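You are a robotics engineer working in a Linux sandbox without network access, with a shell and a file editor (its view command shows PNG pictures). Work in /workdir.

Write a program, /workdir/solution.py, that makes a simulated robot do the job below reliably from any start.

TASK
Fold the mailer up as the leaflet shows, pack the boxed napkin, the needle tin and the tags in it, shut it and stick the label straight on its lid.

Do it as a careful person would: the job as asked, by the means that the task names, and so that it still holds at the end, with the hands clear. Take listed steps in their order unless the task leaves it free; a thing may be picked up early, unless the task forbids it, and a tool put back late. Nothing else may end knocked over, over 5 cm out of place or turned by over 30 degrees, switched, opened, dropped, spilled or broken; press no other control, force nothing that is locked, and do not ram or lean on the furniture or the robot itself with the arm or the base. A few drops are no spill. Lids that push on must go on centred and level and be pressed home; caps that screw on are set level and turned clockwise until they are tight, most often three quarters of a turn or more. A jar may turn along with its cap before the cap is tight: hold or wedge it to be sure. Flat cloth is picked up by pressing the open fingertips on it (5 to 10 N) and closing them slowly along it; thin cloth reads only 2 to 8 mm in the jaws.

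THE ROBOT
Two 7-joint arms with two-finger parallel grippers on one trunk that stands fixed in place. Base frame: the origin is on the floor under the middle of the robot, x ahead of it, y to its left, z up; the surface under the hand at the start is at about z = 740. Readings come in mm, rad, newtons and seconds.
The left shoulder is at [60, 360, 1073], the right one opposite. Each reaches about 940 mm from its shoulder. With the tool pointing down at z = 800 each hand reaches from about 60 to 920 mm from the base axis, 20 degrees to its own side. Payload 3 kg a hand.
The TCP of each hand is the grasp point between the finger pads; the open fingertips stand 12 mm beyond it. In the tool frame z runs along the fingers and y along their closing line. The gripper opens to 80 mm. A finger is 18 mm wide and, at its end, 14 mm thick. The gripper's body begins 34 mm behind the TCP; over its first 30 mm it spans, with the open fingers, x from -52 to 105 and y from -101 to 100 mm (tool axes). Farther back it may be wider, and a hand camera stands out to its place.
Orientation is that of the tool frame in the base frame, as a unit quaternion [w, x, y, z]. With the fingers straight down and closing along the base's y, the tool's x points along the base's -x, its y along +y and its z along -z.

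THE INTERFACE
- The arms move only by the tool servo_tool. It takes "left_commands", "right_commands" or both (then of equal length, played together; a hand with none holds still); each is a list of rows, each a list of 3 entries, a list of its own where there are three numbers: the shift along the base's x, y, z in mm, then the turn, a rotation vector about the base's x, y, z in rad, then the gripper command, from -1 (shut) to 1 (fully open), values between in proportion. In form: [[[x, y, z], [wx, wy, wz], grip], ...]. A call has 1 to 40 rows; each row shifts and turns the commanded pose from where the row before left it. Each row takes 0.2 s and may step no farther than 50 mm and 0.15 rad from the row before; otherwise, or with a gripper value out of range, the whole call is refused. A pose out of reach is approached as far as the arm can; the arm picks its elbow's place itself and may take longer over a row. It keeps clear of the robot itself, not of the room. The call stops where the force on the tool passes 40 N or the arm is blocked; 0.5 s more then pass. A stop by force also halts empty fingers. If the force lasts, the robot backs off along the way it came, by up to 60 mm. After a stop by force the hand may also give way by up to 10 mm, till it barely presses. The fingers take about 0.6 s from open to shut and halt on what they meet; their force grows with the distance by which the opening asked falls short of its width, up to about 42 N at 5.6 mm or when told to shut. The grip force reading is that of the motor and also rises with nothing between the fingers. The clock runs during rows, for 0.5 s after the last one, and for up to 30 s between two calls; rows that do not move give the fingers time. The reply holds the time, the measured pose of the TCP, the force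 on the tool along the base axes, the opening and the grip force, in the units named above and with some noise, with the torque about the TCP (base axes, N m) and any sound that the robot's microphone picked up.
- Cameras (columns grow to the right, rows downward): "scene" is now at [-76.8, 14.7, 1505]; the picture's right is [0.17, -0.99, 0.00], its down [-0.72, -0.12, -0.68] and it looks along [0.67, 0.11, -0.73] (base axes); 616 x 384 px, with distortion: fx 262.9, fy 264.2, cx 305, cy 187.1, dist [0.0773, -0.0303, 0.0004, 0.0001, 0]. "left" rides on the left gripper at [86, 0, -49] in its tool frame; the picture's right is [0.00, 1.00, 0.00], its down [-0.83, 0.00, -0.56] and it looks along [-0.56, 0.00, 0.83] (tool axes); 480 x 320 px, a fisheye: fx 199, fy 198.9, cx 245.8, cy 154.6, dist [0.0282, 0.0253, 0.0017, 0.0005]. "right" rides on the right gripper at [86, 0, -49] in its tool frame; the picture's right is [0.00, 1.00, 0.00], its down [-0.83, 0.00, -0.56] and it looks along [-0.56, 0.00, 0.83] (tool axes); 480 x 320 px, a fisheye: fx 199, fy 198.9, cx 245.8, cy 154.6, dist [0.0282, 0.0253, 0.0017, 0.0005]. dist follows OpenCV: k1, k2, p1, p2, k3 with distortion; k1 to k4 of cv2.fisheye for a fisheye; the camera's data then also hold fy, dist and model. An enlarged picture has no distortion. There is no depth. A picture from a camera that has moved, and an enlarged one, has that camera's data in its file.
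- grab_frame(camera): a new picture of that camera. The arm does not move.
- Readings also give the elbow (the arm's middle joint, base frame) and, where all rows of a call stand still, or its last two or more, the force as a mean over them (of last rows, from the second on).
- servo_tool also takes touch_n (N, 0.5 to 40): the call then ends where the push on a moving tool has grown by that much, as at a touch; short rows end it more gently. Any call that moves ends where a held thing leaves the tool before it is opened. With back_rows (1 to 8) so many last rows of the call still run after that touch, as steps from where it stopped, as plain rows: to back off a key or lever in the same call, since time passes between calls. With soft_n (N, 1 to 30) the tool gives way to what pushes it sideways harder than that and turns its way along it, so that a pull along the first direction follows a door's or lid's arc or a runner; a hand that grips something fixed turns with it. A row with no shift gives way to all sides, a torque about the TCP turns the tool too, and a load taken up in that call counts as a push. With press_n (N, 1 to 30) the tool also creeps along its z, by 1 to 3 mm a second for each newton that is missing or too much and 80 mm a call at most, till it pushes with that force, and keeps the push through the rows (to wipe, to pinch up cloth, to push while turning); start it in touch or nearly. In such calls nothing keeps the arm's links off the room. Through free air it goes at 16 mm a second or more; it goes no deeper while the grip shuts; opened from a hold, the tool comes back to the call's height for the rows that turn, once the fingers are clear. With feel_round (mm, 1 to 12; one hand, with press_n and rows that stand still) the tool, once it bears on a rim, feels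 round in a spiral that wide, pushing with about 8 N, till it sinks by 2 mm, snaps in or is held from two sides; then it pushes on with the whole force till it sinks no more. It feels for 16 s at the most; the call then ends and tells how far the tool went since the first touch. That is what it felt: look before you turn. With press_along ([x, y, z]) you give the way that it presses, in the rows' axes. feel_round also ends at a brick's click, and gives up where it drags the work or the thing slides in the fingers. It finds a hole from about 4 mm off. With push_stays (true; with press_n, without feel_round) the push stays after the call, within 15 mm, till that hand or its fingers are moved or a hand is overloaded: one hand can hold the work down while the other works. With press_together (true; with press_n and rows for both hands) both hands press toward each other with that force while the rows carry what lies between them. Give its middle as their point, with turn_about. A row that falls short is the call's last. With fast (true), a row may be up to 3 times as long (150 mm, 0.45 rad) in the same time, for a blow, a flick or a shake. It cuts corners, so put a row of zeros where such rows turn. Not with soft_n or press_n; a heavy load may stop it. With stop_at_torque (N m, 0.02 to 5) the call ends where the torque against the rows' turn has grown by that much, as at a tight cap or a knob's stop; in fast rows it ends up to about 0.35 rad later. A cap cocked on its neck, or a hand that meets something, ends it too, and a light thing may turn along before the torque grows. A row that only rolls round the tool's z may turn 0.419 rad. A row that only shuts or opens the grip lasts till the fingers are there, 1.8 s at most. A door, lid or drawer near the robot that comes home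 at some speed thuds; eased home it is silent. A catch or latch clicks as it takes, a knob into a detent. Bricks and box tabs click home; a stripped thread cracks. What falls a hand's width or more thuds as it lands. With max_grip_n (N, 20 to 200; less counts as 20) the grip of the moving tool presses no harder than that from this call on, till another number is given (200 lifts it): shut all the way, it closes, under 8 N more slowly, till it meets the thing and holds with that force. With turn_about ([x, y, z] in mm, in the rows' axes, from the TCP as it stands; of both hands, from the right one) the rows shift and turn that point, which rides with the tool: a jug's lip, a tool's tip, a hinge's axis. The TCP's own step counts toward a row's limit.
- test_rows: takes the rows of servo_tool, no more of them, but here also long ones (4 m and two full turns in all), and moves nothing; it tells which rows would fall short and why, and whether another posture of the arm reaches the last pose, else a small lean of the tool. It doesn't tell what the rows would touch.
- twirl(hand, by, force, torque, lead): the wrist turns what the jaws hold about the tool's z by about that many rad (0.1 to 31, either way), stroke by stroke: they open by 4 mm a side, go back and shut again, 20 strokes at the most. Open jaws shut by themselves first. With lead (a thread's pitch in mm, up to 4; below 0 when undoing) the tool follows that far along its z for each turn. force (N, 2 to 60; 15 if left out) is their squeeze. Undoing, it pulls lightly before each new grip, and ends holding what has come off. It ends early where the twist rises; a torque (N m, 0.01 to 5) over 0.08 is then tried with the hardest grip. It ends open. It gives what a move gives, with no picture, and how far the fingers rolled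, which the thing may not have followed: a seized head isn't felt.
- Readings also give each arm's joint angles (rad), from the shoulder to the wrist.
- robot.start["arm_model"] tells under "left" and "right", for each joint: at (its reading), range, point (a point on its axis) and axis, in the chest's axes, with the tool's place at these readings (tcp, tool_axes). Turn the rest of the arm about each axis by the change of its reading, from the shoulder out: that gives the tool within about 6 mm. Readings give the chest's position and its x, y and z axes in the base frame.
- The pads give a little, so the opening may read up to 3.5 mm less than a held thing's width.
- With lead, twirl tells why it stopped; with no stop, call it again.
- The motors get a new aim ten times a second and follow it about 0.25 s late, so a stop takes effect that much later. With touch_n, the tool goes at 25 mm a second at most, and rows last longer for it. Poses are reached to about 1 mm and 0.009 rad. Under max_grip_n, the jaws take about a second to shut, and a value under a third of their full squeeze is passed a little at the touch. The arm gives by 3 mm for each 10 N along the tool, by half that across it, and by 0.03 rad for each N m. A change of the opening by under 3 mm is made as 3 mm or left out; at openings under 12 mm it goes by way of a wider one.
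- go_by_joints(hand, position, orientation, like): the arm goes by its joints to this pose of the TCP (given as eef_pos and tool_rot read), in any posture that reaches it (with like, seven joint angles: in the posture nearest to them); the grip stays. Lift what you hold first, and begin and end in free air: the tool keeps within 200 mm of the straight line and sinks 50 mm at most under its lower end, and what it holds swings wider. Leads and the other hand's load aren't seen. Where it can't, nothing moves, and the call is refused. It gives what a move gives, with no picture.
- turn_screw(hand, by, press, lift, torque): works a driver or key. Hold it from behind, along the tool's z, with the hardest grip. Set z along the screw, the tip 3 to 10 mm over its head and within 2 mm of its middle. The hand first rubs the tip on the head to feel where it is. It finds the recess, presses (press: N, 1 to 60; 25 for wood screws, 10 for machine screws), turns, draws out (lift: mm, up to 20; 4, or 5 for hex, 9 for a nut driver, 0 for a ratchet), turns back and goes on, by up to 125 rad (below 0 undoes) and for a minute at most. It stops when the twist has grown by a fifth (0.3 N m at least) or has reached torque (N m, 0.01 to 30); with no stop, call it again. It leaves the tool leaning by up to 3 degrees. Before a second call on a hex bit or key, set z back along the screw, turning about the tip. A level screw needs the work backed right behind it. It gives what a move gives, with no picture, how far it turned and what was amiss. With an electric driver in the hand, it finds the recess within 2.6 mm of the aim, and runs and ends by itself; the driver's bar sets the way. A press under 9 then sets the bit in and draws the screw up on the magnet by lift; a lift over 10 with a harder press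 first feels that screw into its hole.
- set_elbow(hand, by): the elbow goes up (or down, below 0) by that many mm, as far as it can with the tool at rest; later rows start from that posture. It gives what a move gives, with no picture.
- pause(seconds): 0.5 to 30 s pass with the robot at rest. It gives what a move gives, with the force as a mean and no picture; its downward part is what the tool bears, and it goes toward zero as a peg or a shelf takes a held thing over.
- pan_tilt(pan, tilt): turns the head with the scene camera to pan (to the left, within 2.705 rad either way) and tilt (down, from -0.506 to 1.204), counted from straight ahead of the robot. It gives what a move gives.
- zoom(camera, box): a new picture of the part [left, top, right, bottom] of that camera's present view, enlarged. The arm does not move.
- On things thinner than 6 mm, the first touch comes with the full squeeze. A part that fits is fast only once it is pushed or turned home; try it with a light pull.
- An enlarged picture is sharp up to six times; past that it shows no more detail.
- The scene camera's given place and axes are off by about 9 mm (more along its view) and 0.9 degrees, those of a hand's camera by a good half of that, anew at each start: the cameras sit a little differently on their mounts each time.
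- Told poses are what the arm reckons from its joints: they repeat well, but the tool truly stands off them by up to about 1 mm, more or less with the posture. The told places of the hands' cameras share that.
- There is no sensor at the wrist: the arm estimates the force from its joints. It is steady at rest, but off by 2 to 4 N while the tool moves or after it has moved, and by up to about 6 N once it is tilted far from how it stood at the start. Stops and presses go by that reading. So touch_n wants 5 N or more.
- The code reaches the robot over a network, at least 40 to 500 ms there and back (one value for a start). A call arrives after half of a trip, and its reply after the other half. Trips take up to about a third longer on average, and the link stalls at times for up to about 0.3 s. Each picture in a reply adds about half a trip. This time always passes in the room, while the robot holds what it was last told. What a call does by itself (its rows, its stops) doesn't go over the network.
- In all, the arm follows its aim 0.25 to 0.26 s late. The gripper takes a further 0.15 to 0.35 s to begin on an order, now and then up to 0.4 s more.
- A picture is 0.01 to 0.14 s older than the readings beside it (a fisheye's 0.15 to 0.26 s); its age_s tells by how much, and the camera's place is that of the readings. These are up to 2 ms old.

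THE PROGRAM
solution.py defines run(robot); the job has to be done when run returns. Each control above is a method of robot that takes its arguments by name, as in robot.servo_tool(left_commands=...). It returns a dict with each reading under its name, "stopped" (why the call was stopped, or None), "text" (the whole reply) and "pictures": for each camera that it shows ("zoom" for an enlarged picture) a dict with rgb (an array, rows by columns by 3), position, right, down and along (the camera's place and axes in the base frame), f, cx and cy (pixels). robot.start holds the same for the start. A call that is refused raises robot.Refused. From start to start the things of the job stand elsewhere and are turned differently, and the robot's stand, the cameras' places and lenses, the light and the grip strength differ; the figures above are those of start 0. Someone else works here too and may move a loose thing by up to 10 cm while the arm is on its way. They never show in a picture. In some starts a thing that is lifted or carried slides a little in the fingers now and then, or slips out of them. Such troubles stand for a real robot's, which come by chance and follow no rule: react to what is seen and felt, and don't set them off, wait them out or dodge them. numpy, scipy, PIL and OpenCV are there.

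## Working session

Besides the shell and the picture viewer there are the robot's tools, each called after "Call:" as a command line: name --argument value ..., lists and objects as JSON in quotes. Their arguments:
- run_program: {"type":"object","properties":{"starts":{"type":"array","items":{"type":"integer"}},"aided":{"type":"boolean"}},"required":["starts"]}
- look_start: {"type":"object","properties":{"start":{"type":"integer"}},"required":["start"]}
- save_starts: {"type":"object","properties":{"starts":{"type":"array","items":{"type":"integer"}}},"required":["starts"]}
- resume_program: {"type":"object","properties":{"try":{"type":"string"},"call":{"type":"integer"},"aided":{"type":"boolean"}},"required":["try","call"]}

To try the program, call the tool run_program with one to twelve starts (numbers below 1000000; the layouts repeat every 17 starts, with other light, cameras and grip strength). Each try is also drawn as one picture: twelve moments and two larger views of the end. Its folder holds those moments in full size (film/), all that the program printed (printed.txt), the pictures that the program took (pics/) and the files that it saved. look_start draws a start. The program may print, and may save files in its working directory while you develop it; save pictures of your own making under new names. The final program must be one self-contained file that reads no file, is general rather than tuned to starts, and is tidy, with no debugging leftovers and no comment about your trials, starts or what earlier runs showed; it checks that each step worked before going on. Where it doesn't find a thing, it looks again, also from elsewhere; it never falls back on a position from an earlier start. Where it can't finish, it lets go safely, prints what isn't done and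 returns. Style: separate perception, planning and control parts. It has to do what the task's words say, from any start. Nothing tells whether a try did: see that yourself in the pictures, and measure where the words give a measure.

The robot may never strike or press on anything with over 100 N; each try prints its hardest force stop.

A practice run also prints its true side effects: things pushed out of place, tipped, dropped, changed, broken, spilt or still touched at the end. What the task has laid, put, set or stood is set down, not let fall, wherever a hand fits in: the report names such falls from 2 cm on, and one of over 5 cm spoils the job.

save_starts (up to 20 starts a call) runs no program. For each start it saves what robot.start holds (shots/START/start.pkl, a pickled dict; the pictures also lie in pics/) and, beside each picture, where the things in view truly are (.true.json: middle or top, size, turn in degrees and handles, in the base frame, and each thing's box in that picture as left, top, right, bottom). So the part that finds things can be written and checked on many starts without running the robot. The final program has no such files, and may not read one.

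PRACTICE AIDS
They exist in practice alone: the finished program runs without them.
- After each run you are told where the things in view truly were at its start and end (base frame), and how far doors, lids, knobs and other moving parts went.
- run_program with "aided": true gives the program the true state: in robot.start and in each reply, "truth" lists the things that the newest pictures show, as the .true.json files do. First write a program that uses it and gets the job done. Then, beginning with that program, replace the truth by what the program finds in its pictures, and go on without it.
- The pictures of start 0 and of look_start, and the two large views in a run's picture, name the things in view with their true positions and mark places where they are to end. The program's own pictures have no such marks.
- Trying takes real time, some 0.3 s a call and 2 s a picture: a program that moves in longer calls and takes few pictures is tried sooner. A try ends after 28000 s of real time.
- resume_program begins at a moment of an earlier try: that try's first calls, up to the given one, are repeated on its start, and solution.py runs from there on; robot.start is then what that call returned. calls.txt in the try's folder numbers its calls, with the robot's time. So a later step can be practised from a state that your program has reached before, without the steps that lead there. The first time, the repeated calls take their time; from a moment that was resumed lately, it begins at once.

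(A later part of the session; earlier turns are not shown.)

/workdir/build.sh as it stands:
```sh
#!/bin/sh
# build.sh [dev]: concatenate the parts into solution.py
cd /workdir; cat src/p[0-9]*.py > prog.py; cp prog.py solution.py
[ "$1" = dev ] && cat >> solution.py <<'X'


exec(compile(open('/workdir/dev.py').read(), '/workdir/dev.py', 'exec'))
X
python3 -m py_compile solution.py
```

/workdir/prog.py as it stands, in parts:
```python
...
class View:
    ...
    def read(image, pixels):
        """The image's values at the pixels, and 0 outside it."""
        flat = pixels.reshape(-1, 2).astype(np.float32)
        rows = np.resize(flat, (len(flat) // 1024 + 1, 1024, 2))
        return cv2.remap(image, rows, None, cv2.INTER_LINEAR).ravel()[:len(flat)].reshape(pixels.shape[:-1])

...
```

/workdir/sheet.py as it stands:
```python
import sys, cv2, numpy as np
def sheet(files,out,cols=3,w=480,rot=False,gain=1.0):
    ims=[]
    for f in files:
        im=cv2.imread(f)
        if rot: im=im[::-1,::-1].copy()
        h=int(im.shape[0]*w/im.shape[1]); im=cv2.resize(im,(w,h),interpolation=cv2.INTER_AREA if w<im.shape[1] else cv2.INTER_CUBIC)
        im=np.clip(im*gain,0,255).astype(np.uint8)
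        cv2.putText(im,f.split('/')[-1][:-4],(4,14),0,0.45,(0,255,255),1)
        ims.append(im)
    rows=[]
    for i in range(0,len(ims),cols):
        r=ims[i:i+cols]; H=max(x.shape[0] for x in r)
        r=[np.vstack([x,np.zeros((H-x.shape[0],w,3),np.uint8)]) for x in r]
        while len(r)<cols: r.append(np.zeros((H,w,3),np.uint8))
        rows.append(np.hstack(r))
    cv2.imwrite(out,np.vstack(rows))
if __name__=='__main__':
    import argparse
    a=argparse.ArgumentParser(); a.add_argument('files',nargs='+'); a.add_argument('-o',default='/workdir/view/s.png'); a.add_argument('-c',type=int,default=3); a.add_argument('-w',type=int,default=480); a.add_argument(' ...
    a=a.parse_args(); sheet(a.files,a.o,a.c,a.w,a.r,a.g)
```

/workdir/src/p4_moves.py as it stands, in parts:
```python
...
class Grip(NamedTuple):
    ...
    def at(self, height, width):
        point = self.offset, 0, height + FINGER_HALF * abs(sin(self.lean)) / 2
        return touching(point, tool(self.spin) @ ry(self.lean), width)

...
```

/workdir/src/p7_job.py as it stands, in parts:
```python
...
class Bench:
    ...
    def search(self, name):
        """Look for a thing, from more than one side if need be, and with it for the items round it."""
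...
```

Call:
resume_program --try "111_start69" --call 689 --aided true

```text
start 69: the program ran to its end; ended at 1328 s after 110 calls; force stops 0; side effects: none; picture: runs/116_start69/film.png
truly, at the start (base frame, mm): mailer middle [528.0, 368.0, 741.0], turned -149.0 degrees; boxed napkin middle [515.0, -180.0, 754.0], turned -52.0 degrees; mailer inside top [530.0, 364.0, 743.0], turned -149.0 degrees; needle tin middle [422.0, -188.0, 754.0], turned -59.0 degrees; tags middle [478.0, -266.0, 754.0], turned -50.0 degrees; label middle [592.0, -124.0, 821.0], turned -54.0 degrees; label feeder middle [629.0, -98.0, 783.0], turned -54.0 degrees; order board middle [551.0, -154.0, 743.0], turned -54.0 degrees; mailer back wall middle [571.0, 295.0, 741.0], turned to -0.0 degrees (shut 90.0, open 0.0); mailer lid middle [614.0, 225.0, 741.0], turned to -0.0 degrees (shut 90.0, open 0.0); mailer left back ear middle [663.0, 353.0, 741.0], turned to 0.0 degrees (shut 90.0, open 0.0); mailer left lid wing middle [700.0, 278.0, 741.0], turned to 0.0 degrees (shut 90.0, open 0.0); mailer left outer wall middle [631.0, 430.0, 741.0], turned to -0.0 degrees (shut 90.0, open 0.0); mailer tuck flap middle [655.0, 158.0, 741.0], turned to -0.0 degrees (shut 90.0, open 0.0); mailer right back ear middle [479.0, 241.0, 741.0], turned to 0.0 degrees (shut 90.0, open 0.0); mailer right lid wing middle [528.0, 173.0, 741.0], turned to 0.0 degrees (shut 90.0, open 0.0)
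truly, at the end (base frame, mm): mailer middle [492.0, 237.0, 741.0], turned -90.0 degrees; label middle [592.0, -124.0, 821.0], turned -54.0 degrees; mailer left wall top middle [492.0, 323.0, 807.0], turned to 89.6 degrees (shut 90.0, open 0.0); mailer lid middle [494.0, 237.0, 806.0], turned to 90.9 degrees (shut 90.0, open 0.0); mailer left lid wing middle [494.0, 311.0, 782.0], turned to 98.1 degrees (shut 90.0, open 0.0); mailer left inner wall middle [492.0, 319.0, 775.0], turned to 89.8 degrees (shut 90.0, open 0.0); mailer left outer wall middle [492.0, 326.0, 774.0], turned to 89.6 degrees (shut 90.0, open 0.0); mailer back wall middle [544.0, 238.0, 774.0], turned to 89.9 degrees (shut 90.0, open 0.0); mailer tuck flap middle [444.0, 237.0, 776.0], turned to 88.7 degrees (shut 90.0, open 0.0); mailer front wall middle [440.0, 237.0, 774.0], turned to 89.8 degrees (shut 90.0, open 0.0); mailer right wall top middle [493.0, 152.0, 807.0], turned to 89.5 degrees (shut 90.0, open 0.0); mailer right lid wing middle [495.0, 162.0, 782.0], turned to 93.6 degrees (shut 90.0, open 0.0); mailer right inner wall middle [493.0, 156.0, 775.0], turned to 89.9 degrees (shut 90.0, open 0.0); mailer right outer wall middle [493.0, 149.0, 774.0], turned to 89.6 degrees (shut 90.0, open 0.0); mailer right front ear middle [464.0, 152.0, 773.0], turned to 89.9 degrees (shut 90.0, open 0.0); order board middle [551.0, -154.0, 743.0], turned -54.0 degrees
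truly, parts that move: mailer back wall turns from 90 (shut) to 0 (open) degrees: -0 at the start, -0 to 91.2 on the way, 89.9 at the end; mailer lid turns from 90 (shut) to 0 (open) degrees: -0 at the start, -87.9 to 90.9 on the way, 90.9 at the end; mailer left back ear turns from 90 (shut) to 0 (open) degrees: 0 at the start, 0 to 89.5 on the way, 89.4 at the end; mailer left lid wing turns from 90 (shut) to 0 (open) degrees: 0 at the start, 0 to 98.2 on the way, 98.1 at the end; mailer left outer wall turns from 90 (shut) to 0 (open) degrees: -0 at the start, -0 to 89.6 on the way, 89.6 at the end; mailer tuck flap turns from 90 (shut) to 0 (open) degrees: -0 at the start, -0 to 105.6 on the way, 88.7 at the end; mailer right back ear turns from 90 (shut) to 0 (open) degrees: 0 at the start, 0 to 0 on the way, 0 at the end; mailer right lid wing turns from 90 (shut) to 0 (open) degrees: 0 at the start, 0 to 93.6 on the way, 93.6 at the end
Trying to shut the lid: the right hand is not holding the box.
Trying to shut the lid: the lid has not stayed shut.
end r600 F89.8 B89.9 L91 T89 lo90 lt90 li90 lfe90 lbe89 lw98 ro90 rt90 ri90 rfe90 rw94  M(-1,0,1)-0.1 napkin(-2,1,11)y0.0 le tin(2,2,27)y1.0 tags(1,0,43)y0.0
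```

```bash
cd /workdir; d=$(ls -d runs/*start69 | tail -1); sed -n '/begin lid/,$p' $d/log.txt | sed 's/ napkin.*//; s/  */ /g' | awk '/other/{printf "%s\n",$0;next}{printf "\n%s",$0}' | grep -v '^$' | grep -v "swing\|hover\|LIKE\|approach\|SEE" | sed 's/ lw[0-9]*//; s/ rw[0-9]*//' | cut -c1-170 | tail -48
```

```text
==== begin lid
 bear_down:1798 t1148 r at(98,0,71) lag(0,0,0) F(0,1,4) w66 | L-86 T66 M(-2,-1,1)0.0 other at(0,210,118) lag(0,0,0) F(0,1,0)
 bear_down:1800 t1150 r at(98,-1,62) lag(0,0,0) F(1,2,3) w66 | L-86 T66 M(-2,-1,1)0.0 other at(0,210,118) lag(0,0,0) F(0,1,0)
 bear_down:1803 t1152 r at(98,-3,54) lag(0,0,-1) F(0,2,3) w66 | L-86 T66 M(-2,-1,1)0.0 other at(0,210,118) lag(0,0,0) F(0,0,1)
 TROUBLE ('the right hand is not holding the box',) ['perform:2467', 'lid:2314', '_steadied:2302'] F89.1 B88.9 L-86 T66 lt91 li88 lbe89 ro90 rt90 ri89
 withdraw:1817 t1152 l at(0,210,118) lag(0,0,0) F(0,1,0) w0 r at(98,-2,55) lag(0,0,0) F(0,2,3) w66 | L-86 T66 M(-2,-1,1)0.0
 let_go:1811 t1154 l at(0,210,118) lag(0,0,0) F(0,1,0) w0 | L-86 T66 M(-2,-1,1)0.0 other at(98,-3,55) lag(0,0,0) F(0,2,3)
 let_go:1812 t1155 l at(1,210,164) lag(0,0,0) F(-1,1,-2) w0 | L-86 T66 M(-2,-1,1)0.0 other at(98,-2,55) lag(0,0,0) F(0,2,3)
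 let_go:1811 t1156 r at(98,-3,55) lag(0,0,0) F(0,2,3) w66 | L-86 T66 M(-2,-1,1)0.0 other at(1,210,164) lag(1,0,1) F(-1,1,-1)
 let_go:1812 t1158 r at(124,-3,92) lag(0,0,0) F(-1,2,1) w66 | L-86 T66 M(-2,-1,1)0.0 other at(1,211,164) lag(0,1,1) F(0,1,-1)
 withdraw:1825 t1160 l at(0,210,261) lag(0,0,1) F(-1,0,0) w0 r at(124,-3,188) lag(0,0,0) F(0,1,1) w66 | L-86 T66 M(-2,-1,1)0.0
 bear_down:1798 t1185 r at(87,0,71) lag(0,0,0) F(0,1,3) w66 | L-86 T66 M(-3,-1,1)0.1 other at(0,210,118) lag(0,0,1) F(-1,1,-1)
 bear_down:1800 t1187 r at(87,0,67) lag(0,1,5) F(1,1,13) w66 | L-86 T66 M(-3,-1,1)0.1 other at(0,210,119) lag(0,0,1) F(-1,1,-1)
 bear_down:1803 t1188 r at(86,0,67) lag(-1,2,9) F(1,1,20) w66 | L-86 T66 M(-3,-1,1)0.1 other at(0,210,119) lag(0,0,1) F(-1,1,-1)
 _steadied:2303 t1192 l at(1,163,109) lag(1,0,1) F(-2,2,1) w0 | L-88 T94 M(-3,-1,1)0.1 other at(86,0,67) lag(-1,2,9) F(1,1,20)
 _steadied:2303 t1194 l at(1,134,147) lag(1,0,1) F(-3,1,1) w0 | L-63 T92 M(-3,-1,2)0.1 other at(86,0,67) lag(-1,2,8) F(1,2,19)
 _steadied:2303 t1197 l at(1,76,171) lag(1,-1,1) F(-2,3,1) w0 | L-29 T95 M(-3,-1,2)0.1 other at(86,0,67) lag(-1,2,8) F(1,1,19)
 _steadied:2303 t1202 l at(1,-60,103) lag(1,-1,1) F(-3,1,1) w0 | L64 T76 M(-3,-1,1)0.1 other at(86,0,66) lag(-1,2,8) F(1,1,20)
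 lid:2317 t1206 l at(1,-2,212) lag(1,-1,1) F(-1,1,0) w0 | L9 T68 M(-3,-1,1)0.1 other at(86,0,66) lag(-1,2,8) F(2,1,18)
 _steadied:2303 t1213 l at(1,-86,89) lag(1,-1,1) F(-1,2,0) w0 | L55 T75 M(-3,-1,1)0.1 other at(86,0,66) lag(-1,2,8) F(2,1,18)
 _steadied:2303 t1216 l at(2,-80,32) lag(2,-1,7) F(-3,-6,13) w0 | L82 T76 M(-4,-1,1)0.1 other at(87,0,66) lag(0,2,8) F(3,1,18)
 lid:2322 t1218 l at(2,-79,31) lag(2,0,14) F(-5,-12,36) w0 | L82 T76 M(-3,0,1)0.1 other at(87,0,66) lag(0,2,8) F(1,3,16)
 lid:2324 t1224 l at(2,-80,38) lag(2,-1,1) F(-2,1,-1) w0 | L79 T78 M(-3,0,1)-0.9 other at(87,0,66) lag(0,2,8) F(2,2,18)
 lid:2325 t1227 l at(2,-80,112) lag(2,-1,1) F(0,1,-1) w0 | L45 T72 M(-3,0,1)-0.9 other at(87,0,66) lag(0,2,8) F(2,1,17)
 TROUBLE ('the lid has not stayed shut',) ['perform:2467', 'lid:2329'] F90.6 B91.0 L30 T68 lo90 lt90 li89 lfe90 lbe90 ro90 rt90 ri90 rfe90
 withdraw:1817 t1241 l at(-90,30,260) lag(0,0,0) F(-1,2,-1) w0 r at(562,-60,280) lag(0,0,0) F(0,1,1) w66 | L30 T68 M(-1,0,1)-0.2
 bear_down:1798 t1261 r at(89,0,71) lag(0,0,0) F(1,1,4) w66 | L30 T68 M(-2,1,1)-0.3 other at(0,210,118) lag(0,0,0) F(-1,1,0)
 bear_down:1800 t1263 r at(89,0,66) lag(0,1,4) F(1,2,11) w66 | L30 T68 M(-2,1,1)-0.3 other at(0,210,118) lag(0,0,0) F(-1,1,0)
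 bear_down:1803 t1264 r at(89,0,66) lag(0,2,8) F(0,2,19) w66 | L30 T68 M(-2,1,1)-0.3 other at(0,210,118) lag(0,0,1) F(-1,1,0)
 _steadied:2303 t1268 l at(-1,163,109) lag(-1,0,1) F(-2,1,0) w0 | L30 T68 M(-2,1,1)-0.3 other at(89,0,66) lag(0,2,8) F(1,2,20)
 _steadied:2303 t1270 l at(0,134,147) lag(0,-1,1) F(-1,1,0) w0 | L30 T68 M(-2,1,1)-0.3 other at(89,0,66) lag(0,2,8) F(1,2,19)
 _steadied:2303 t1273 l at(-1,76,171) lag(-1,0,1) F(-2,1,0) w0 | L30 T68 M(-2,1,1)-0.3 other at(89,0,66) lag(0,2,8) F(0,2,20)
 _steadied:2303 t1278 l at(-2,-60,103) lag(-2,-1,1) F(1,-1,1) w0 | L65 T69 M(-2,1,1)-0.3 other at(89,0,66) lag(0,2,8) F(1,2,20)
 lid:2317 t1282 l at(-1,-2,212) lag(-1,-1,0) F(-1,1,0) w0 | L28 T68 M(-2,1,1)-0.3 other at(89,-1,65) lag(0,2,8) F(1,2,19)
 _steadied:2303 t1297 l at(-2,-68,70) lag(-2,0,1) F(-1,2,0) w0 | L60 T106 M(-2,1,1)-0.3 other at(89,0,65) lag(0,2,8) F(1,2,19)
 _steadied:2303 t1301 l at(-3,-79,27) lag(-3,0,1) F(-1,1,1) w0 | L87 T92 M(-2,1,1)-0.3 other at(89,-1,65) lag(0,1,8) F(2,1,18)
 lid:2322 t1304 l at(-2,-80,19) lag(-2,0,3) F(-3,1,6) w0 | L91 T89 M(-2,1,1)-0.3 other at(89,-1,65) lag(0,1,8) F(1,2,18)
 lid:2324 t1310 l at(-2,-80,37) lag(-2,0,1) F(-1,1,-1) w0 | L91 T89 M(-2,1,1)-0.3 other at(89,-1,65) lag(0,1,8) F(1,2,17)
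 lid:2325 t1312 l at(-2,-80,112) lag(-2,-1,1) F(0,1,0) w0 | L91 T89 M(-2,1,1)-0.3 other at(89,-1,65) lag(0,1,8) F(1,2,17)
== lid t1328.0 r599 m192 (492,236,-90) L91 T89 M(-1,0,1)-0.1
end r600 F89.8 B89.9 L91 T89 lo90 lt90 li90 lfe90 lbe89 ro90 rt90 ri90 rfe90 M(-1,0,1)-0.1
```

```bash
cd /workdir; P=runs/111_start77/pics; ls $P/*.png | xargs -n1 basename | sort -n | tail -22 | tr '\n' ' '; echo; ls runs/111_start68/pics/*.png | xargs -n1 basename | sort -n | sed -n 12,34p | tr '\n' ' '; python3 sheet.py $(ls $P/*_left.png | sort -t/ -k4 -n | tail -6) -w 520 -c 3 -g 1.3; sed -n '/^class LabelGrip/,/^def dabs/p' src/p4_moves.py
```

```text
842_left.png 845_left.png 857_left.png 858_right.png 861_left.png 862_right.png 863_zoom.png 884_zoom.png 888_left.png 890_left.png 891_right.png 896_right.png 900_right.png 917_left.png 918_right.png 921_left.png 936_left.png 937_zoom.png 940_left.png 941_zoom.png 944_left.png 956_left.png 
037_zoom.png 044_left.png 045_right.png 048_left.png 049_right.png 062_left.png 063_right.png 065_zoom.png 070_zoom.png 074_left.png 081_left.png 082_right.png 086_left.png 087_right.png 102_left.png 103_right.png 109_left.png 110_right.png 114_left.png 115_right.png 138_left.png 145_left.png 146_right.png class LabelGrip(NamedTuple):
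    """A nearly level hand that pinches a label's free end and bends it upward.

    The hand comes askew by the slant, and the middle of its pads is at x and y on the label.
    """

    slant: float
    x: float
    y: float = -30.0

    @property
    def slope(self):
        return np.interp(abs(self.slant), (0, 25, 45, 60), (30, 33, 40, 46))

    @property
    def hang(self):
        return self.slope + 7 * cos(self.slope)

    def _at(self, point, width):
        axes = max((rx(-self.slope) @ rz(self.slant) @ tool(spin, 0, -90) for spin in (90, -90)),
                   key=lambda axes: axes[2, 0])
        return touching(point + np.array([self.x, 0, 0]), axes, width, (0, 0, 5))

    def at_feeder(self, y, z, width=0.0):
        return self._at((0, self.y + y, FEEDER_TOP + z), width)

    def taking(self):
        return [self.at_feeder(*way) for way in ((-40, 130, 36), (-35, 4, 36), (0, 3, 36), (10, 130))]

    def _round_far_edge(self, angle, chord):
        return LABEL_PLACE + (0, LABEL_LENGTH / 2 - 1, 0) + rx(-angle) @ (0, chord * (self.y - LABEL_LENGTH / 2), 0)

    def held(self, height):
        """The pose with the label's far edge at the height over its place."""
        return self._at(self._round_far_edge(self.hang, 1.0), 0.0).raised(height)

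    def held_plane(self, height):
        """The middle and the axes of the label in that pose."""
        axes = rx(-self.hang)
        return self._round_far_edge(self.hang, 1.0) + (0, 0, height) - self.y * axes[:, 1], axes

    def landing(self):
        """The pads circle the far edge, so that the label settles on the lid from there."""
        return [self._at(self._round_far_edge(angle, chord), 0.0)
                for angle, chord in zip(np.linspace(self.hang, 19, 5), np.linspace(1, 0.95, 5))]

    def loosed(self, width, back=0.0):
        """The last pose of the landing, with the upper finger raised."""
        return self.landing()[-1].opened(width).shifted(*rx(-self.slope) @ (0, 0, width / 2) - (0, back, 0))

    def laying(self):
        return [self.held(110), self.landing()[-1], self.loosed(12, 55)]

    def slipped(self, label):
        """The grip, given the frame in which the label shows in its plane."""
        x, y, _ = label.to_local(BASE.to_base((self.x, self.y, 0)))
        return LabelGrip(self.slant - label.yaw, x, y)

    def watch(self):
        """The other hand's camera facing the held label, clear of this hand."""
        return touching(LABEL_PLACE + rz(self.slant) @ (0, 145, 175), rz(self.slant) @ tool(90, -30, 25), 0.0, CAMERA)

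    def pin(self, z):
        """The other hand's fingertips on the label's far end."""
        return standing(LABEL_PLACE + (0, 28, z), rz(self.slant) @ tool(0, 0, 38))

    def waiting(self):
        return self.pin(20).drawn_back(75)


def dabs():
```

View /workdir/view/s.png

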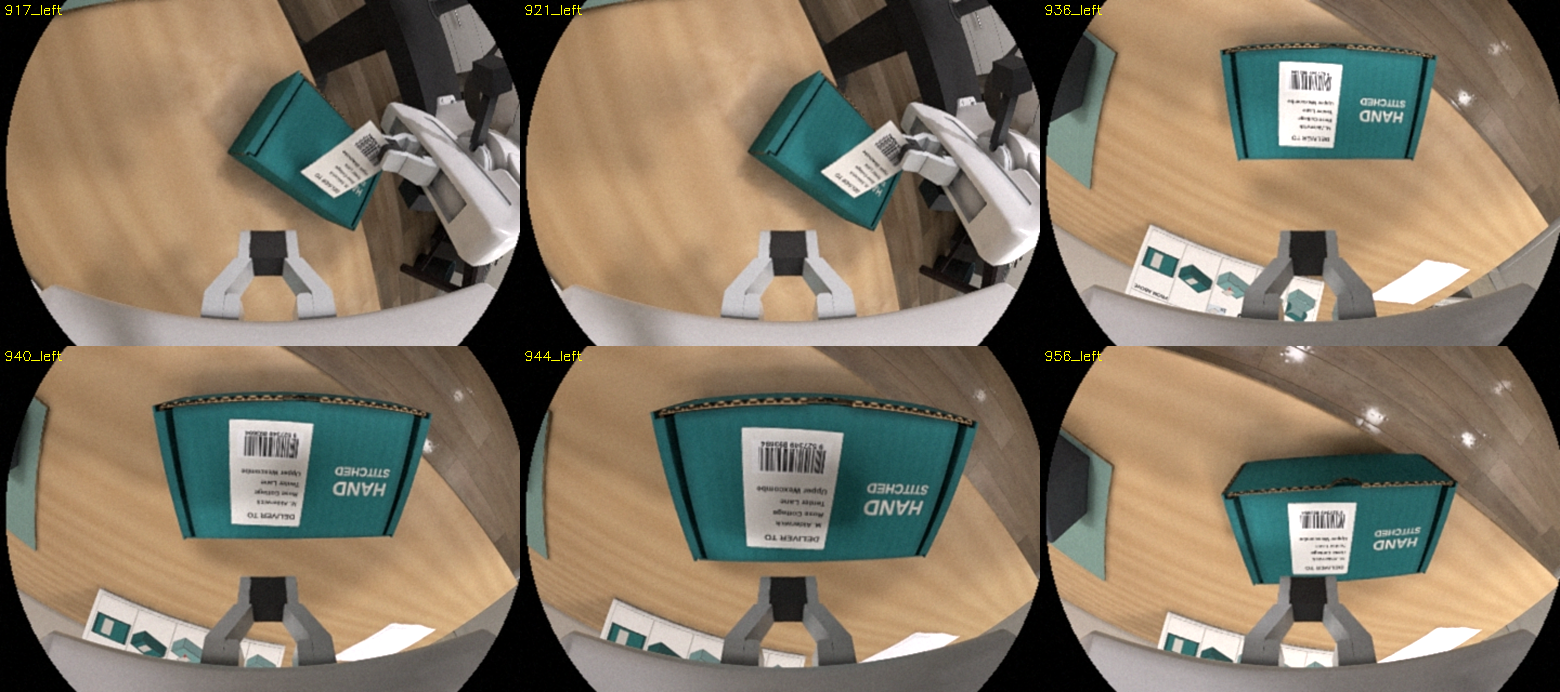

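```bash
cd /workdir && for f in runs/1{0[6-9],10}_start*/log.txt; do python3 - $f <<'E'
import sys,re
s=open(sys.argv[1]).read()
if '== press_label' not in s: sys.exit()
n=int(re.search(r'start(\d+)',sys.argv[1])[1])
t=s.split('==== begin lay_label')[1]
L=t.split('\n')
f=[re.search(r'label (\(.*?\)) score (\S+)',l).groups() for l in L if 'FIND _line_up' in l]
see=[re.search(r'yaw(\S*)',l)[1] for l in t.split('== lay_label')[0].split('\n') if 'SEE' in l and 'err' in l][-1:]
tk=[re.search(r'r at(\(.*?\))',l)[1] for l in L if '_take_label' in l and 'r at' in l][2]
e=[re.search(r'label(\(.*?\)y\S+)',l)[1] for l in L if l.startswith('== ') and 'label(' in l]
ys=[re.search(r'label\(.*?\)y(\S+)',l)[1] for l in t.split('== lay_label')[0].split('\n') if re.search(r'label\(.*?\)y',l) and ('_line_up' in l or 'lay_label' in l)]
print(n%17,sys.argv[1][5:16],'take',tk,'inhand',f,'see',see,' '.join(ys[-9:-3]),e[-1:])
E
done | sort -n | cut -c1-190; P=runs/111_start68/pics; python3 sheet.py $P/048_left.png $P/049_right.png $P/062_left.png $P/063_right.png $P/005_zoom.png $P/065_zoom.png -w 480 -c 3 -g 1.2; sed -n 40,66p runs/111_start68/calls.txt | awk '{printf "%s %s %s | ", $1,$2,$4}'
```

```text
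0 110_start51 take (-6,-27,82) inhand [('(-1,8,2)', '0.77')] see ['-0.4'] 0.0t48 0.0t48 0.0t10 0.0t10 -1.0t13 -2.0t19 ['(20,-5,66)y-2.0t3']
1 106_start18 take (2,-24,80) inhand [('(2,2,0)', '0.84')] see ['-0.2'] 0.0t36 0.0t36 0.0t15 1.0t14 0.0t23 0.0t20 ['(22,7,66)y0.0t3']
1 110_start52 take (2,-24,81) inhand [('(1,7,-1)', '0.80')] see ['0.3'] -1.0t36 -1.0t36 0.0t16 0.0t16 0.0t26 0.0t23 ['(17,-1,66)y0.0t3']
2 110_start53 take (2,-24,81) inhand [('(-3,2,1)', '0.84')] see ['0.4'] 0.0t36 0.0t36 0.0t16 1.0t14 1.0t23 1.0t22 ['(18,5,66)y1.0t3']
3 106_start20 take (-6,-26,81) inhand [('(-1,2,1)', '0.76')] see ['0.1'] 0.0t44 0.0t44 0.0t15 0.0t10 1.0t11 1.0t16 ['(21,5,66)y1.0t3']
3 110_start54 take (-5,-26,81) inhand [('(-1,4,3)', '0.72')] see ['0.1'] 1.0t44 1.0t44 -1.0t17 -1.0t14 -1.0t17 -3.0t25 ['(21,-4,66)y-2.0t3']
4 106_start21 take (1,-24,80) inhand [('(2,0,1)', '0.83')] see ['-0.3'] 1.0t36 1.0t36 1.0t17 1.0t15 1.0t27 0.0t24 ['(21,-2,66)y-1.0t3']
4 110_start55 take (2,-24,80) inhand [('(-1,2,0)', '0.83')] see ['-0.4'] 0.0t36 1.0t36 1.0t17 1.0t15 1.0t26 1.0t24 ['(19,-1,66)y0.0t3']
5 109_start39 take (1,-23,81) inhand [('(2,2,0)', '0.89')] see ['0.1'] 0.0t34 0.0t34 0.0t17 0.0t15 0.0t28 0.0t25 ['(23,1,66)y0.0t3']
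6 109_start40 take (0,-23,81) inhand [('(-1,2,0)', '0.87')] see ['0.0'] 0.0t33 0.0t34 0.0t16 0.0t15 0.0t29 0.0t25 ['(20,2,66)y0.0t3']
7 110_start58 take (1,-24,81) inhand [('(2,1,0)', '0.85')] see ['0.8'] 0.0t37 0.0t36 0.0t17 0.0t15 -1.0t27 0.0t25 ['(22,-1,66)y0.0t3']
8 109_start42 take (-4,-27,81) inhand [('(-5,9,0)', '0.76')] see ['0.2'] 0.0t43 0.0t44 0.0t15 0.0t10 0.0t20 0.0t23 ['(23,-6,66)y0.0t3']
8 110_start59 take (-5,-27,81) inhand [('(-3,7,0)', '0.79')] see ['0.0'] 0.0t43 0.0t44 0.0t15 0.0t8 0.0t21 0.0t22 ['(24,1,66)y0.0t3']
9 108_start26 take (-7,-27,81) inhand [('(2,2,0)', '0.72')] see ['-0.4'] 0.0t48 0.0t48 -1.0t11 -1.0t11 -1.0t14 -2.0t23 ['(22,4,66)y-2.0t3']
9 109_start43 take (-7,-27,82) inhand [('(-3,4,-1)', '0.58')] see ['0.5'] -1.0t48 -1.0t47 -1.0t16 -1.0t15 -1.0t16 0.0t21 ['(21,-7,66)y0.0t3']
9 110_start60 take (-6,-27,82) inhand [('(-3,6,0)', '0.67')] see ['0.5'] -1.0t47 0.0t47 -1.0t14 -1.0t13 0.0t15 0.0t21 ['(23,1,66)y-1.0t3']
10 109_start44 take (0,-24,81) inhand [('(-2,2,1)', '0.89')] see ['-0.5'] 0.0t35 1.0t34 0.0t16 1.0t15 0.0t28 0.0t24 ['(20,0,66)y1.0t3']
11 110_start62 take (-2,-25,81) inhand [('(0,4,-1)', '0.81')] see ['-0.1'] 0.0t36 0.0t36 0.0t15 0.0t13 0.0t24 0.0t21 ['(22,2,66)y0.0t3']
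12 109_start46 take (0,-24,81) inhand [('(0,-1,0)', '0.88')] see ['-0.4'] 0.0t35 0.0t34 0.0t17 0.0t16 0.0t31 0.0t26 ['(20,3,66)y0.0t3']
12 110_start63 take (0,-24,81) inhand [('(-2,2,0)', '0.88')] see ['0.0'] 0.0t34 0.0t34 0.0t16 0.0t14 0.0t26 0.0t23 ['(20,7,66)y0.0t3']
13 110_start64 take (1,-23,81) inhand [('(1,3,0)', '0.84')] see ['0.6'] 0.0t34 0.0t34 0.0t15 0.0t14 0.0t26 0.0t23 ['(21,1,66)y0.0t3']
14 109_start48 take (-6,-28,81) inhand [('(1,7,2)', '0.67')] see ['0.0'] 0.0t48 0.0t48 -1.0t13 -1.0t14 -2.0t17 -2.0t26 ['(20,-5,66)y-2.0t3']
15 109_start49 take (2,-24,81) inhand [('(3,2,0)', '0.84')] see ['-0.4'] 0.0t36 0.0t36 0.0t16 1.0t15 0.0t25 1.0t21 ['(21,5,66)y1.0t3']
16 109_start50 take (0,-24,81) inhand [('(2,2,-1)', '0.90')] see ['-0.3'] 0.0t34 0.0t34 0.0t17 0.0t16 0.0t29 0.0t25 ['(23,4,66)y0.0t3']
16 110_start67 take (0,-24,81) inhand [('(1,2,0)', '0.88')] see ['-0.4'] 0.0t34 0.0t34 0.0t16 0.0t14 0.0t27 0.0t24 ['(20,6,66)y0.0t3']
40 55.0 grab_frame | 41 55.3 grab_frame | 42 56.8 servo_tool | 43 57.9 servo_tool | 44 59.4 servo_tool | 45 61.3 servo_tool | 46 62.2 servo_tool | 47 67.7 servo_tool | 48 69.0 servo_tool | 49 71.3 servo_tool | 50 72.5 pause | 51 72.7 grab_frame | 52 73.0 grab_frame | 53 73.3 zoom | 54 75.2 servo_tool | 55 77.7 go_by_joints | 56 79.6 go_by_joints | 57 79.8 zoom | 58 82.3 go_by_joints | 59 83.2 servo_tool | 60 84.4 pause | 61 84.6 grab_frame | 62 88.8 go_by_joints | 63 90.8 go_by_joints | 64 91.8 servo_tool | 65 93.0 pause | 66 93.2 grab_frame | 
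```

View /workdir/view/s.png

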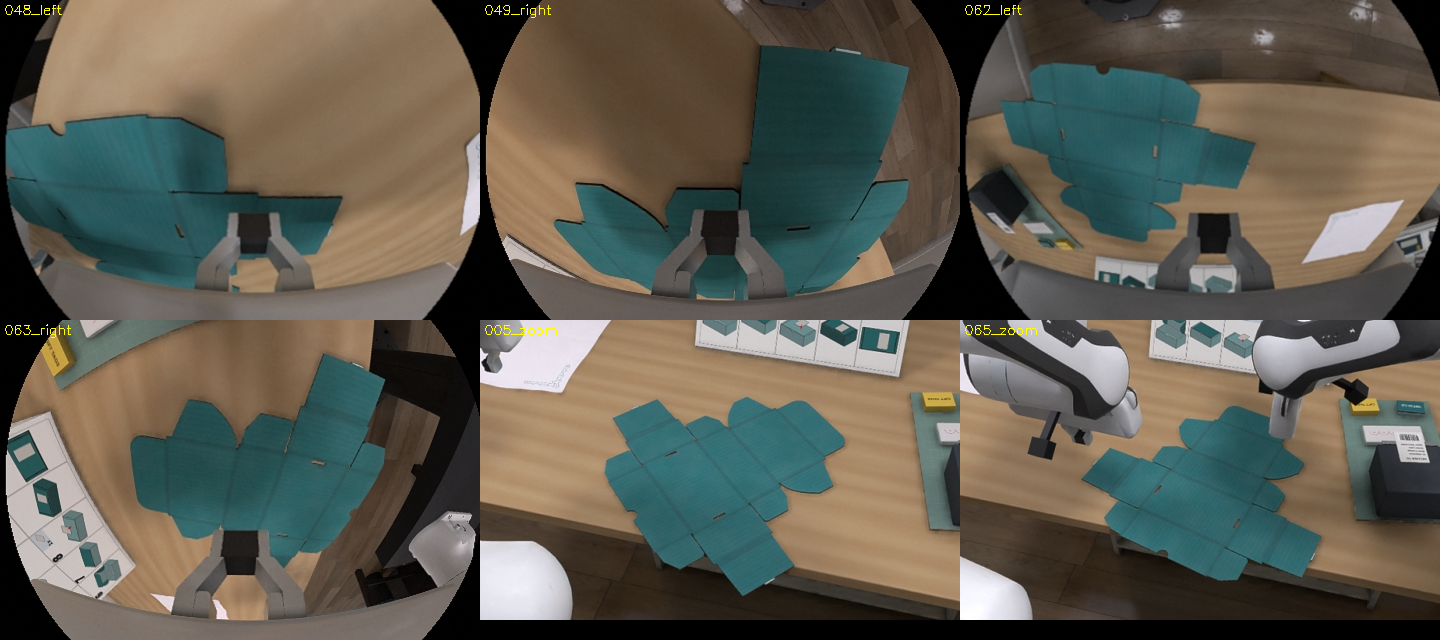

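```bash
cd /workdir && ./build.sh && cmp prog.py solution.py && cp solution.py sol_v2.py && python3 unused.py; grep -c "dev.py" solution.py
```

```text
def run 2489
0
```

Call:
run_program --starts '[80,81,82,83,84,85,86,87,88,89,90,91]'

```text
start 80: the program ran to its end; ended at 1440 s after 763 calls; force stops 1, the hardest at 40 N; side effects: none; picture: runs/117_start80/film.png
truly, at the start (base frame, mm): mailer middle [501.0, 173.0, 741.0], turned -141.0 degrees; boxed napkin middle [624.0, -205.0, 754.0], turned 180.0 degrees; mailer inside top [504.0, 170.0, 743.0], turned -141.0 degrees; needle tin middle [675.0, -127.0, 754.0], turned 173.0 degrees; tags middle [579.0, -123.0, 754.0], turned -178.0 degrees; label middle [620.0, -301.0, 821.0], turned 178.0 degrees; mailer left wall top middle [623.0, 272.0, 741.0], turned to -0.0 degrees (shut 90.0, open 0.0); mailer left inner wall middle [650.0, 295.0, 741.0], turned to -0.0 degrees (shut 90.0, open 0.0); mailer left outer wall middle [595.0, 250.0, 741.0], turned to -0.0 degrees (shut 90.0, open 0.0); mailer left front ear middle [532.0, 305.0, 741.0], turned to -0.0 degrees (shut 90.0, open 0.0); mailer left back ear middle [637.0, 177.0, 741.0], turned to 0.0 degrees (shut 90.0, open 0.0); label feeder middle [619.0, -346.0, 783.0], turned 178.0 degrees; mailer front wall middle [448.0, 238.0, 741.0], turned to 0.0 degrees (shut 90.0, open 0.0); mailer left lid wing middle [685.0, 108.0, 741.0], turned to 0.0 degrees (shut 90.0, open 0.0); mailer back wall middle [555.0, 108.0, 741.0], turned to -0.0 degrees (shut 90.0, open 0.0); order board middle [622.0, -250.0, 743.0], turned 178.0 degrees
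truly, at the end (base frame, mm): mailer middle [530.0, 213.0, 741.0], turned -88.0 degrees; label middle [532.0, 193.0, 806.0], turned -88.0 degrees; label feeder middle [619.0, -346.0, 783.0], turned 178.0 degrees; order board middle [622.0, -250.0, 743.0], turned 178.0 degrees; mailer left wall top middle [528.0, 298.0, 807.0], turned to 87.5 degrees (shut 90.0, open 0.0); mailer left outer wall middle [528.0, 301.0, 774.0], turned to 89.6 degrees (shut 90.0, open 0.0); mailer left inner wall middle [528.0, 294.0, 775.0], turned to 91.8 degrees (shut 90.0, open 0.0); mailer lid middle [531.0, 213.0, 804.0], turned to 91.5 degrees (shut 90.0, open 0.0); mailer front wall middle [479.0, 211.0, 774.0], turned to 89.2 degrees (shut 90.0, open 0.0); mailer tuck flap middle [482.0, 211.0, 773.0], turned to 88.1 degrees (shut 90.0, open 0.0)
truly, parts that move: mailer left wall top turns from 90 (shut) to 0 (open) degrees: -0 at the start, -0.2 to 90.2 on the way, 87.5 at the end; mailer left inner wall turns from 90 (shut) to 0 (open) degrees: -0 at the start, -28.2 to 154.4 on the way, 91.8 at the end; mailer left outer wall turns from 90 (shut) to 0 (open) degrees: -0 at the start, -2.8 to 90.5 on the way, 89.6 at the end; mailer left front ear turns from 90 (shut) to 0 (open) degrees: -0 at the start, -56.7 to 159.2 on the way, 89.4 at the end; mailer left back ear turns from 90 (shut) to 0 (open) degrees: 0 at the start, -28.7 to 153.1 on the way, 89.5 at the end; mailer front wall turns from 90 (shut) to 0 (open) degrees: 0 at the start, 0 to 155.4 on the way, 89.2 at the end; mailer left lid wing turns from 90 (shut) to 0 (open) degrees: 0 at the start, 0 to 170.7 on the way, 95.5 at the end; mailer back wall turns from 90 (shut) to 0 (open) degrees: -0 at the start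, -0.1 to 148.5 on the way, 91.1 at the end
The job is done.

start 81: the program ran to its end; ended at 1492 s after 804 calls; force stops 0; side effects: none; picture: runs/117_start81/film.png
truly, at the start (base frame, mm): mailer middle [556.0, 215.0, 741.0], turned -70.0 degrees; boxed napkin middle [547.0, -271.0, 754.0], turned -108.0 degrees; mailer inside top [559.0, 216.0, 743.0], turned -70.0 degrees; needle tin middle [488.0, -198.0, 754.0], turned -115.0 degrees; tags middle [455.0, -288.0, 754.0], turned -106.0 degrees; label middle [636.0, -304.0, 821.0], turned -110.0 degrees; mailer back wall middle [635.0, 243.0, 741.0], turned to -0.0 degrees (shut 90.0, open 0.0); mailer right back ear middle [669.0, 141.0, 741.0], turned to 0.0 degrees (shut 90.0, open 0.0); mailer lid middle [712.0, 270.0, 741.0], turned to -0.0 degrees (shut 90.0, open 0.0); mailer right lid wing middle [746.0, 175.0, 741.0], turned to 0.0 degrees (shut 90.0, open 0.0); order board middle [589.0, -286.0, 743.0], turned -110.0 degrees; mailer right outer wall middle [596.0, 101.0, 741.0], turned to -0.0 degrees (shut 90.0, open 0.0); mailer tuck flap middle [786.0, 297.0, 741.0], turned to -0.0 degrees (shut 90.0, open 0.0); mailer right wall top middle [608.0, 67.0, 741.0], turned to -0.0 degrees (shut 90.0, open 0.0); mailer left back ear middle [597.0, 344.0, 741.0], turned to 0.0 degrees (shut 90.0, open 0.0); mailer left lid wing middle [678.0, 365.0, 741.0], turned to 0.0 degrees (shut 90.0, open 0.0)
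truly, at the end (base frame, mm): mailer middle [533.0, 212.0, 741.0], turned -88.0 degrees; label middle [534.0, 190.0, 806.0], turned -88.0 degrees; order board middle [589.0, -286.0, 743.0], turned -110.0 degrees; label feeder middle [678.0, -319.0, 783.0], turned -110.0 degrees; mailer left wall top middle [530.0, 297.0, 807.0], turned to 83.8 degrees (shut 90.0, open 0.0); mailer left outer wall middle [530.0, 300.0, 774.0], turned to 89.6 degrees (shut 90.0, open 0.0); mailer left inner wall middle [531.0, 293.0, 776.0], turned to 95.5 degrees (shut 90.0, open 0.0); mailer lid middle [533.0, 212.0, 804.0], turned to 91.5 degrees (shut 90.0, open 0.0); mailer front wall middle [481.0, 210.0, 774.0], turned to 89.2 degrees (shut 90.0, open 0.0); mailer tuck flap middle [484.0, 211.0, 773.0], turned to 88.1 degrees (shut 90.0, open 0.0)
truly, parts that move: mailer back wall turns from 90 (shut) to 0 (open) degrees: -0 at the start, -0.1 to 149.2 on the way, 91.2 at the end; mailer right back ear turns from 90 (shut) to 0 (open) degrees: 0 at the start, -16.1 to 150.3 on the way, 89.5 at the end; mailer lid turns from 90 (shut) to 0 (open) degrees: -0 at the start, -140 to 91.5 on the way, 91.5 at the end; mailer right lid wing turns from 90 (shut) to 0 (open) degrees: 0 at the start, 0 to 172 on the way, 93.1 at the end; mailer right outer wall turns from 90 (shut) to 0 (open) degrees: -0 at the start, -0 to 90.5 on the way, 89.6 at the end; mailer tuck flap turns from 90 (shut) to 0 (open) degrees: -0 at the start, -0 to 115.2 on the way, 88.1 at the end; mailer right wall top turns from 90 (shut) to 0 (open) degrees: -0 at the start, -2.3 to 83.4 on the way, 80.7 at the end; mailer left back ear turns from 90 (shut) to 0 (open) degrees: 0 at the start, -32.2 to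 152.7 on the way, 89.5 at the end
The job is done.

start 82: the program ran to its end; ended at 1719 s after 822 calls; force stops 0; side effects: none; picture: runs/117_start82/film.png
truly, at the start (base frame, mm): mailer middle [555.0, 323.0, 741.0], turned -88.0 degrees; boxed napkin middle [770.0, -152.0, 754.0], turned 21.0 degrees; mailer inside top [559.0, 323.0, 743.0], turned -88.0 degrees; needle tin middle [750.0, -244.0, 754.0], turned 14.0 degrees; tags middle [841.0, -212.0, 754.0], turned 23.0 degrees; label middle [739.0, -62.0, 821.0], turned 19.0 degrees; mailer front wall middle [471.0, 320.0, 741.0], turned to -0.0 degrees (shut 90.0, open 0.0); mailer right front ear middle [477.0, 212.0, 741.0], turned to -0.0 degrees (shut 90.0, open 0.0); mailer left front ear middle [468.0, 427.0, 741.0], turned to -0.0 degrees (shut 90.0, open 0.0); mailer right outer wall middle [560.0, 202.0, 741.0], turned to -0.0 degrees (shut 90.0, open 0.0); mailer back wall middle [639.0, 326.0, 741.0], turned to -0.0 degrees (shut 90.0, open 0.0); mailer left outer wall middle [550.0, 444.0, 741.0], turned to -0.0 degrees (shut 90.0, open 0.0); mailer right wall top middle [561.0, 166.0, 741.0], turned to -0.0 degrees (shut 90.0, open 0.0); mailer right back ear middle [642.0, 219.0, 741.0], turned to 0.0 degrees (shut 90.0, open 0.0); mailer left wall top middle [549.0, 480.0, 741.0], turned to -0.0 degrees (shut 90.0, open 0.0); order board middle [755.0, -110.0, 743.0], turned 19.0 degrees
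truly, at the end (base frame, mm): mailer middle [525.0, 242.0, 741.0], turned -60.0 degrees; label middle [533.0, 226.0, 806.0], turned -63.0 degrees; mailer left wall top middle [482.0, 316.0, 807.0], turned to 77.6 degrees (shut 90.0, open 0.0); mailer left outer wall middle [481.0, 319.0, 774.0], turned to 89.7 degrees (shut 90.0, open 0.0); mailer left inner wall middle [484.0, 313.0, 776.0], turned to 101.6 degrees (shut 90.0, open 0.0); mailer left lid wing middle [489.0, 308.0, 781.0], turned to 95.5 degrees (shut 90.0, open 0.0); mailer left front ear middle [457.0, 301.0, 773.0], turned to 89.5 degrees (shut 90.0, open 0.0); mailer lid middle [526.0, 243.0, 804.0], turned to 91.5 degrees (shut 90.0, open 0.0); mailer back wall middle [569.0, 268.0, 774.0], turned to 91.1 degrees (shut 90.0, open 0.0); mailer tuck flap middle [483.0, 218.0, 773.0], turned to 88.1 degrees (shut 90.0, open 0.0); mailer front wall middle [481.0, 216.0, 774.0], turned to 89.2 degrees (shut 90.0, open 0.0)
truly, parts that move: mailer front wall turns from 90 (shut) to 0 (open) degrees: -0 at the start, -0.1 to 152.8 on the way, 89.2 at the end; mailer right front ear turns from 90 (shut) to 0 (open) degrees: -0 at the start, -48.2 to 162.3 on the way, 89.6 at the end; mailer left front ear turns from 90 (shut) to 0 (open) degrees: -0 at the start, -48.2 to 155.7 on the way, 89.5 at the end; mailer right outer wall turns from 90 (shut) to 0 (open) degrees: -0 at the start, -0.6 to 90.5 on the way, 89.6 at the end; mailer back wall turns from 90 (shut) to 0 (open) degrees: -0 at the start, -0.3 to 149.5 on the way, 91.1 at the end; mailer left outer wall turns from 90 (shut) to 0 (open) degrees: -0 at the start, -2 to 90.5 on the way, 89.7 at the end; mailer right wall top turns from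 90 (shut) to 0 (open) degrees: -0 at the start, -0.3 to 92.7 on the way, 89.9 at the end; mailer right back ear turns from 90 (shut) to 0 (open) degrees: 0 at the start, -16.7 to 152.3 on the way, 89.5 at the end
The job is done.

start 83: the program ran to its end; ended at 949 s after 549 calls; force stops 3, the hardest at 40 N; side effects: mailer left side is still touched; mailer left inner is still touched; picture: runs/117_start83/film.png
truly, at the start (base frame, mm): mailer middle [498.0, 267.0, 741.0], turned -35.0 degrees; boxed napkin middle [609.0, -213.0, 754.0], turned -9.0 degrees; mailer inside top [500.0, 270.0, 743.0], turned -35.0 degrees; needle tin middle [547.0, -283.0, 754.0], turned -16.0 degrees; tags middle [641.0, -300.0, 754.0], turned -7.0 degrees; label middle [626.0, -119.0, 821.0], turned -11.0 degrees; mailer right back ear middle [634.0, 274.0, 741.0], turned to 0.0 degrees (shut 90.0, open 0.0); mailer right outer wall middle [598.0, 198.0, 741.0], turned to -0.0 degrees (shut 90.0, open 0.0); mailer back wall middle [546.0, 336.0, 741.0], turned to -0.0 degrees (shut 90.0, open 0.0); mailer right wall top middle [627.0, 178.0, 741.0], turned to -0.0 degrees (shut 90.0, open 0.0); mailer right front ear middle [540.0, 138.0, 741.0], turned to -0.0 degrees (shut 90.0, open 0.0); mailer right inner wall middle [656.0, 158.0, 741.0], turned to -0.0 degrees (shut 90.0, open 0.0); mailer right lid wing middle [676.0, 347.0, 741.0], turned to 0.0 degrees (shut 90.0, open 0.0); mailer front wall middle [451.0, 198.0, 741.0], turned to 0.0 degrees (shut 90.0, open 0.0); mailer lid middle [593.0, 404.0, 741.0], turned to -0.0 degrees (shut 90.0, open 0.0); order board middle [617.0, -169.0, 743.0], turned -11.0 degrees
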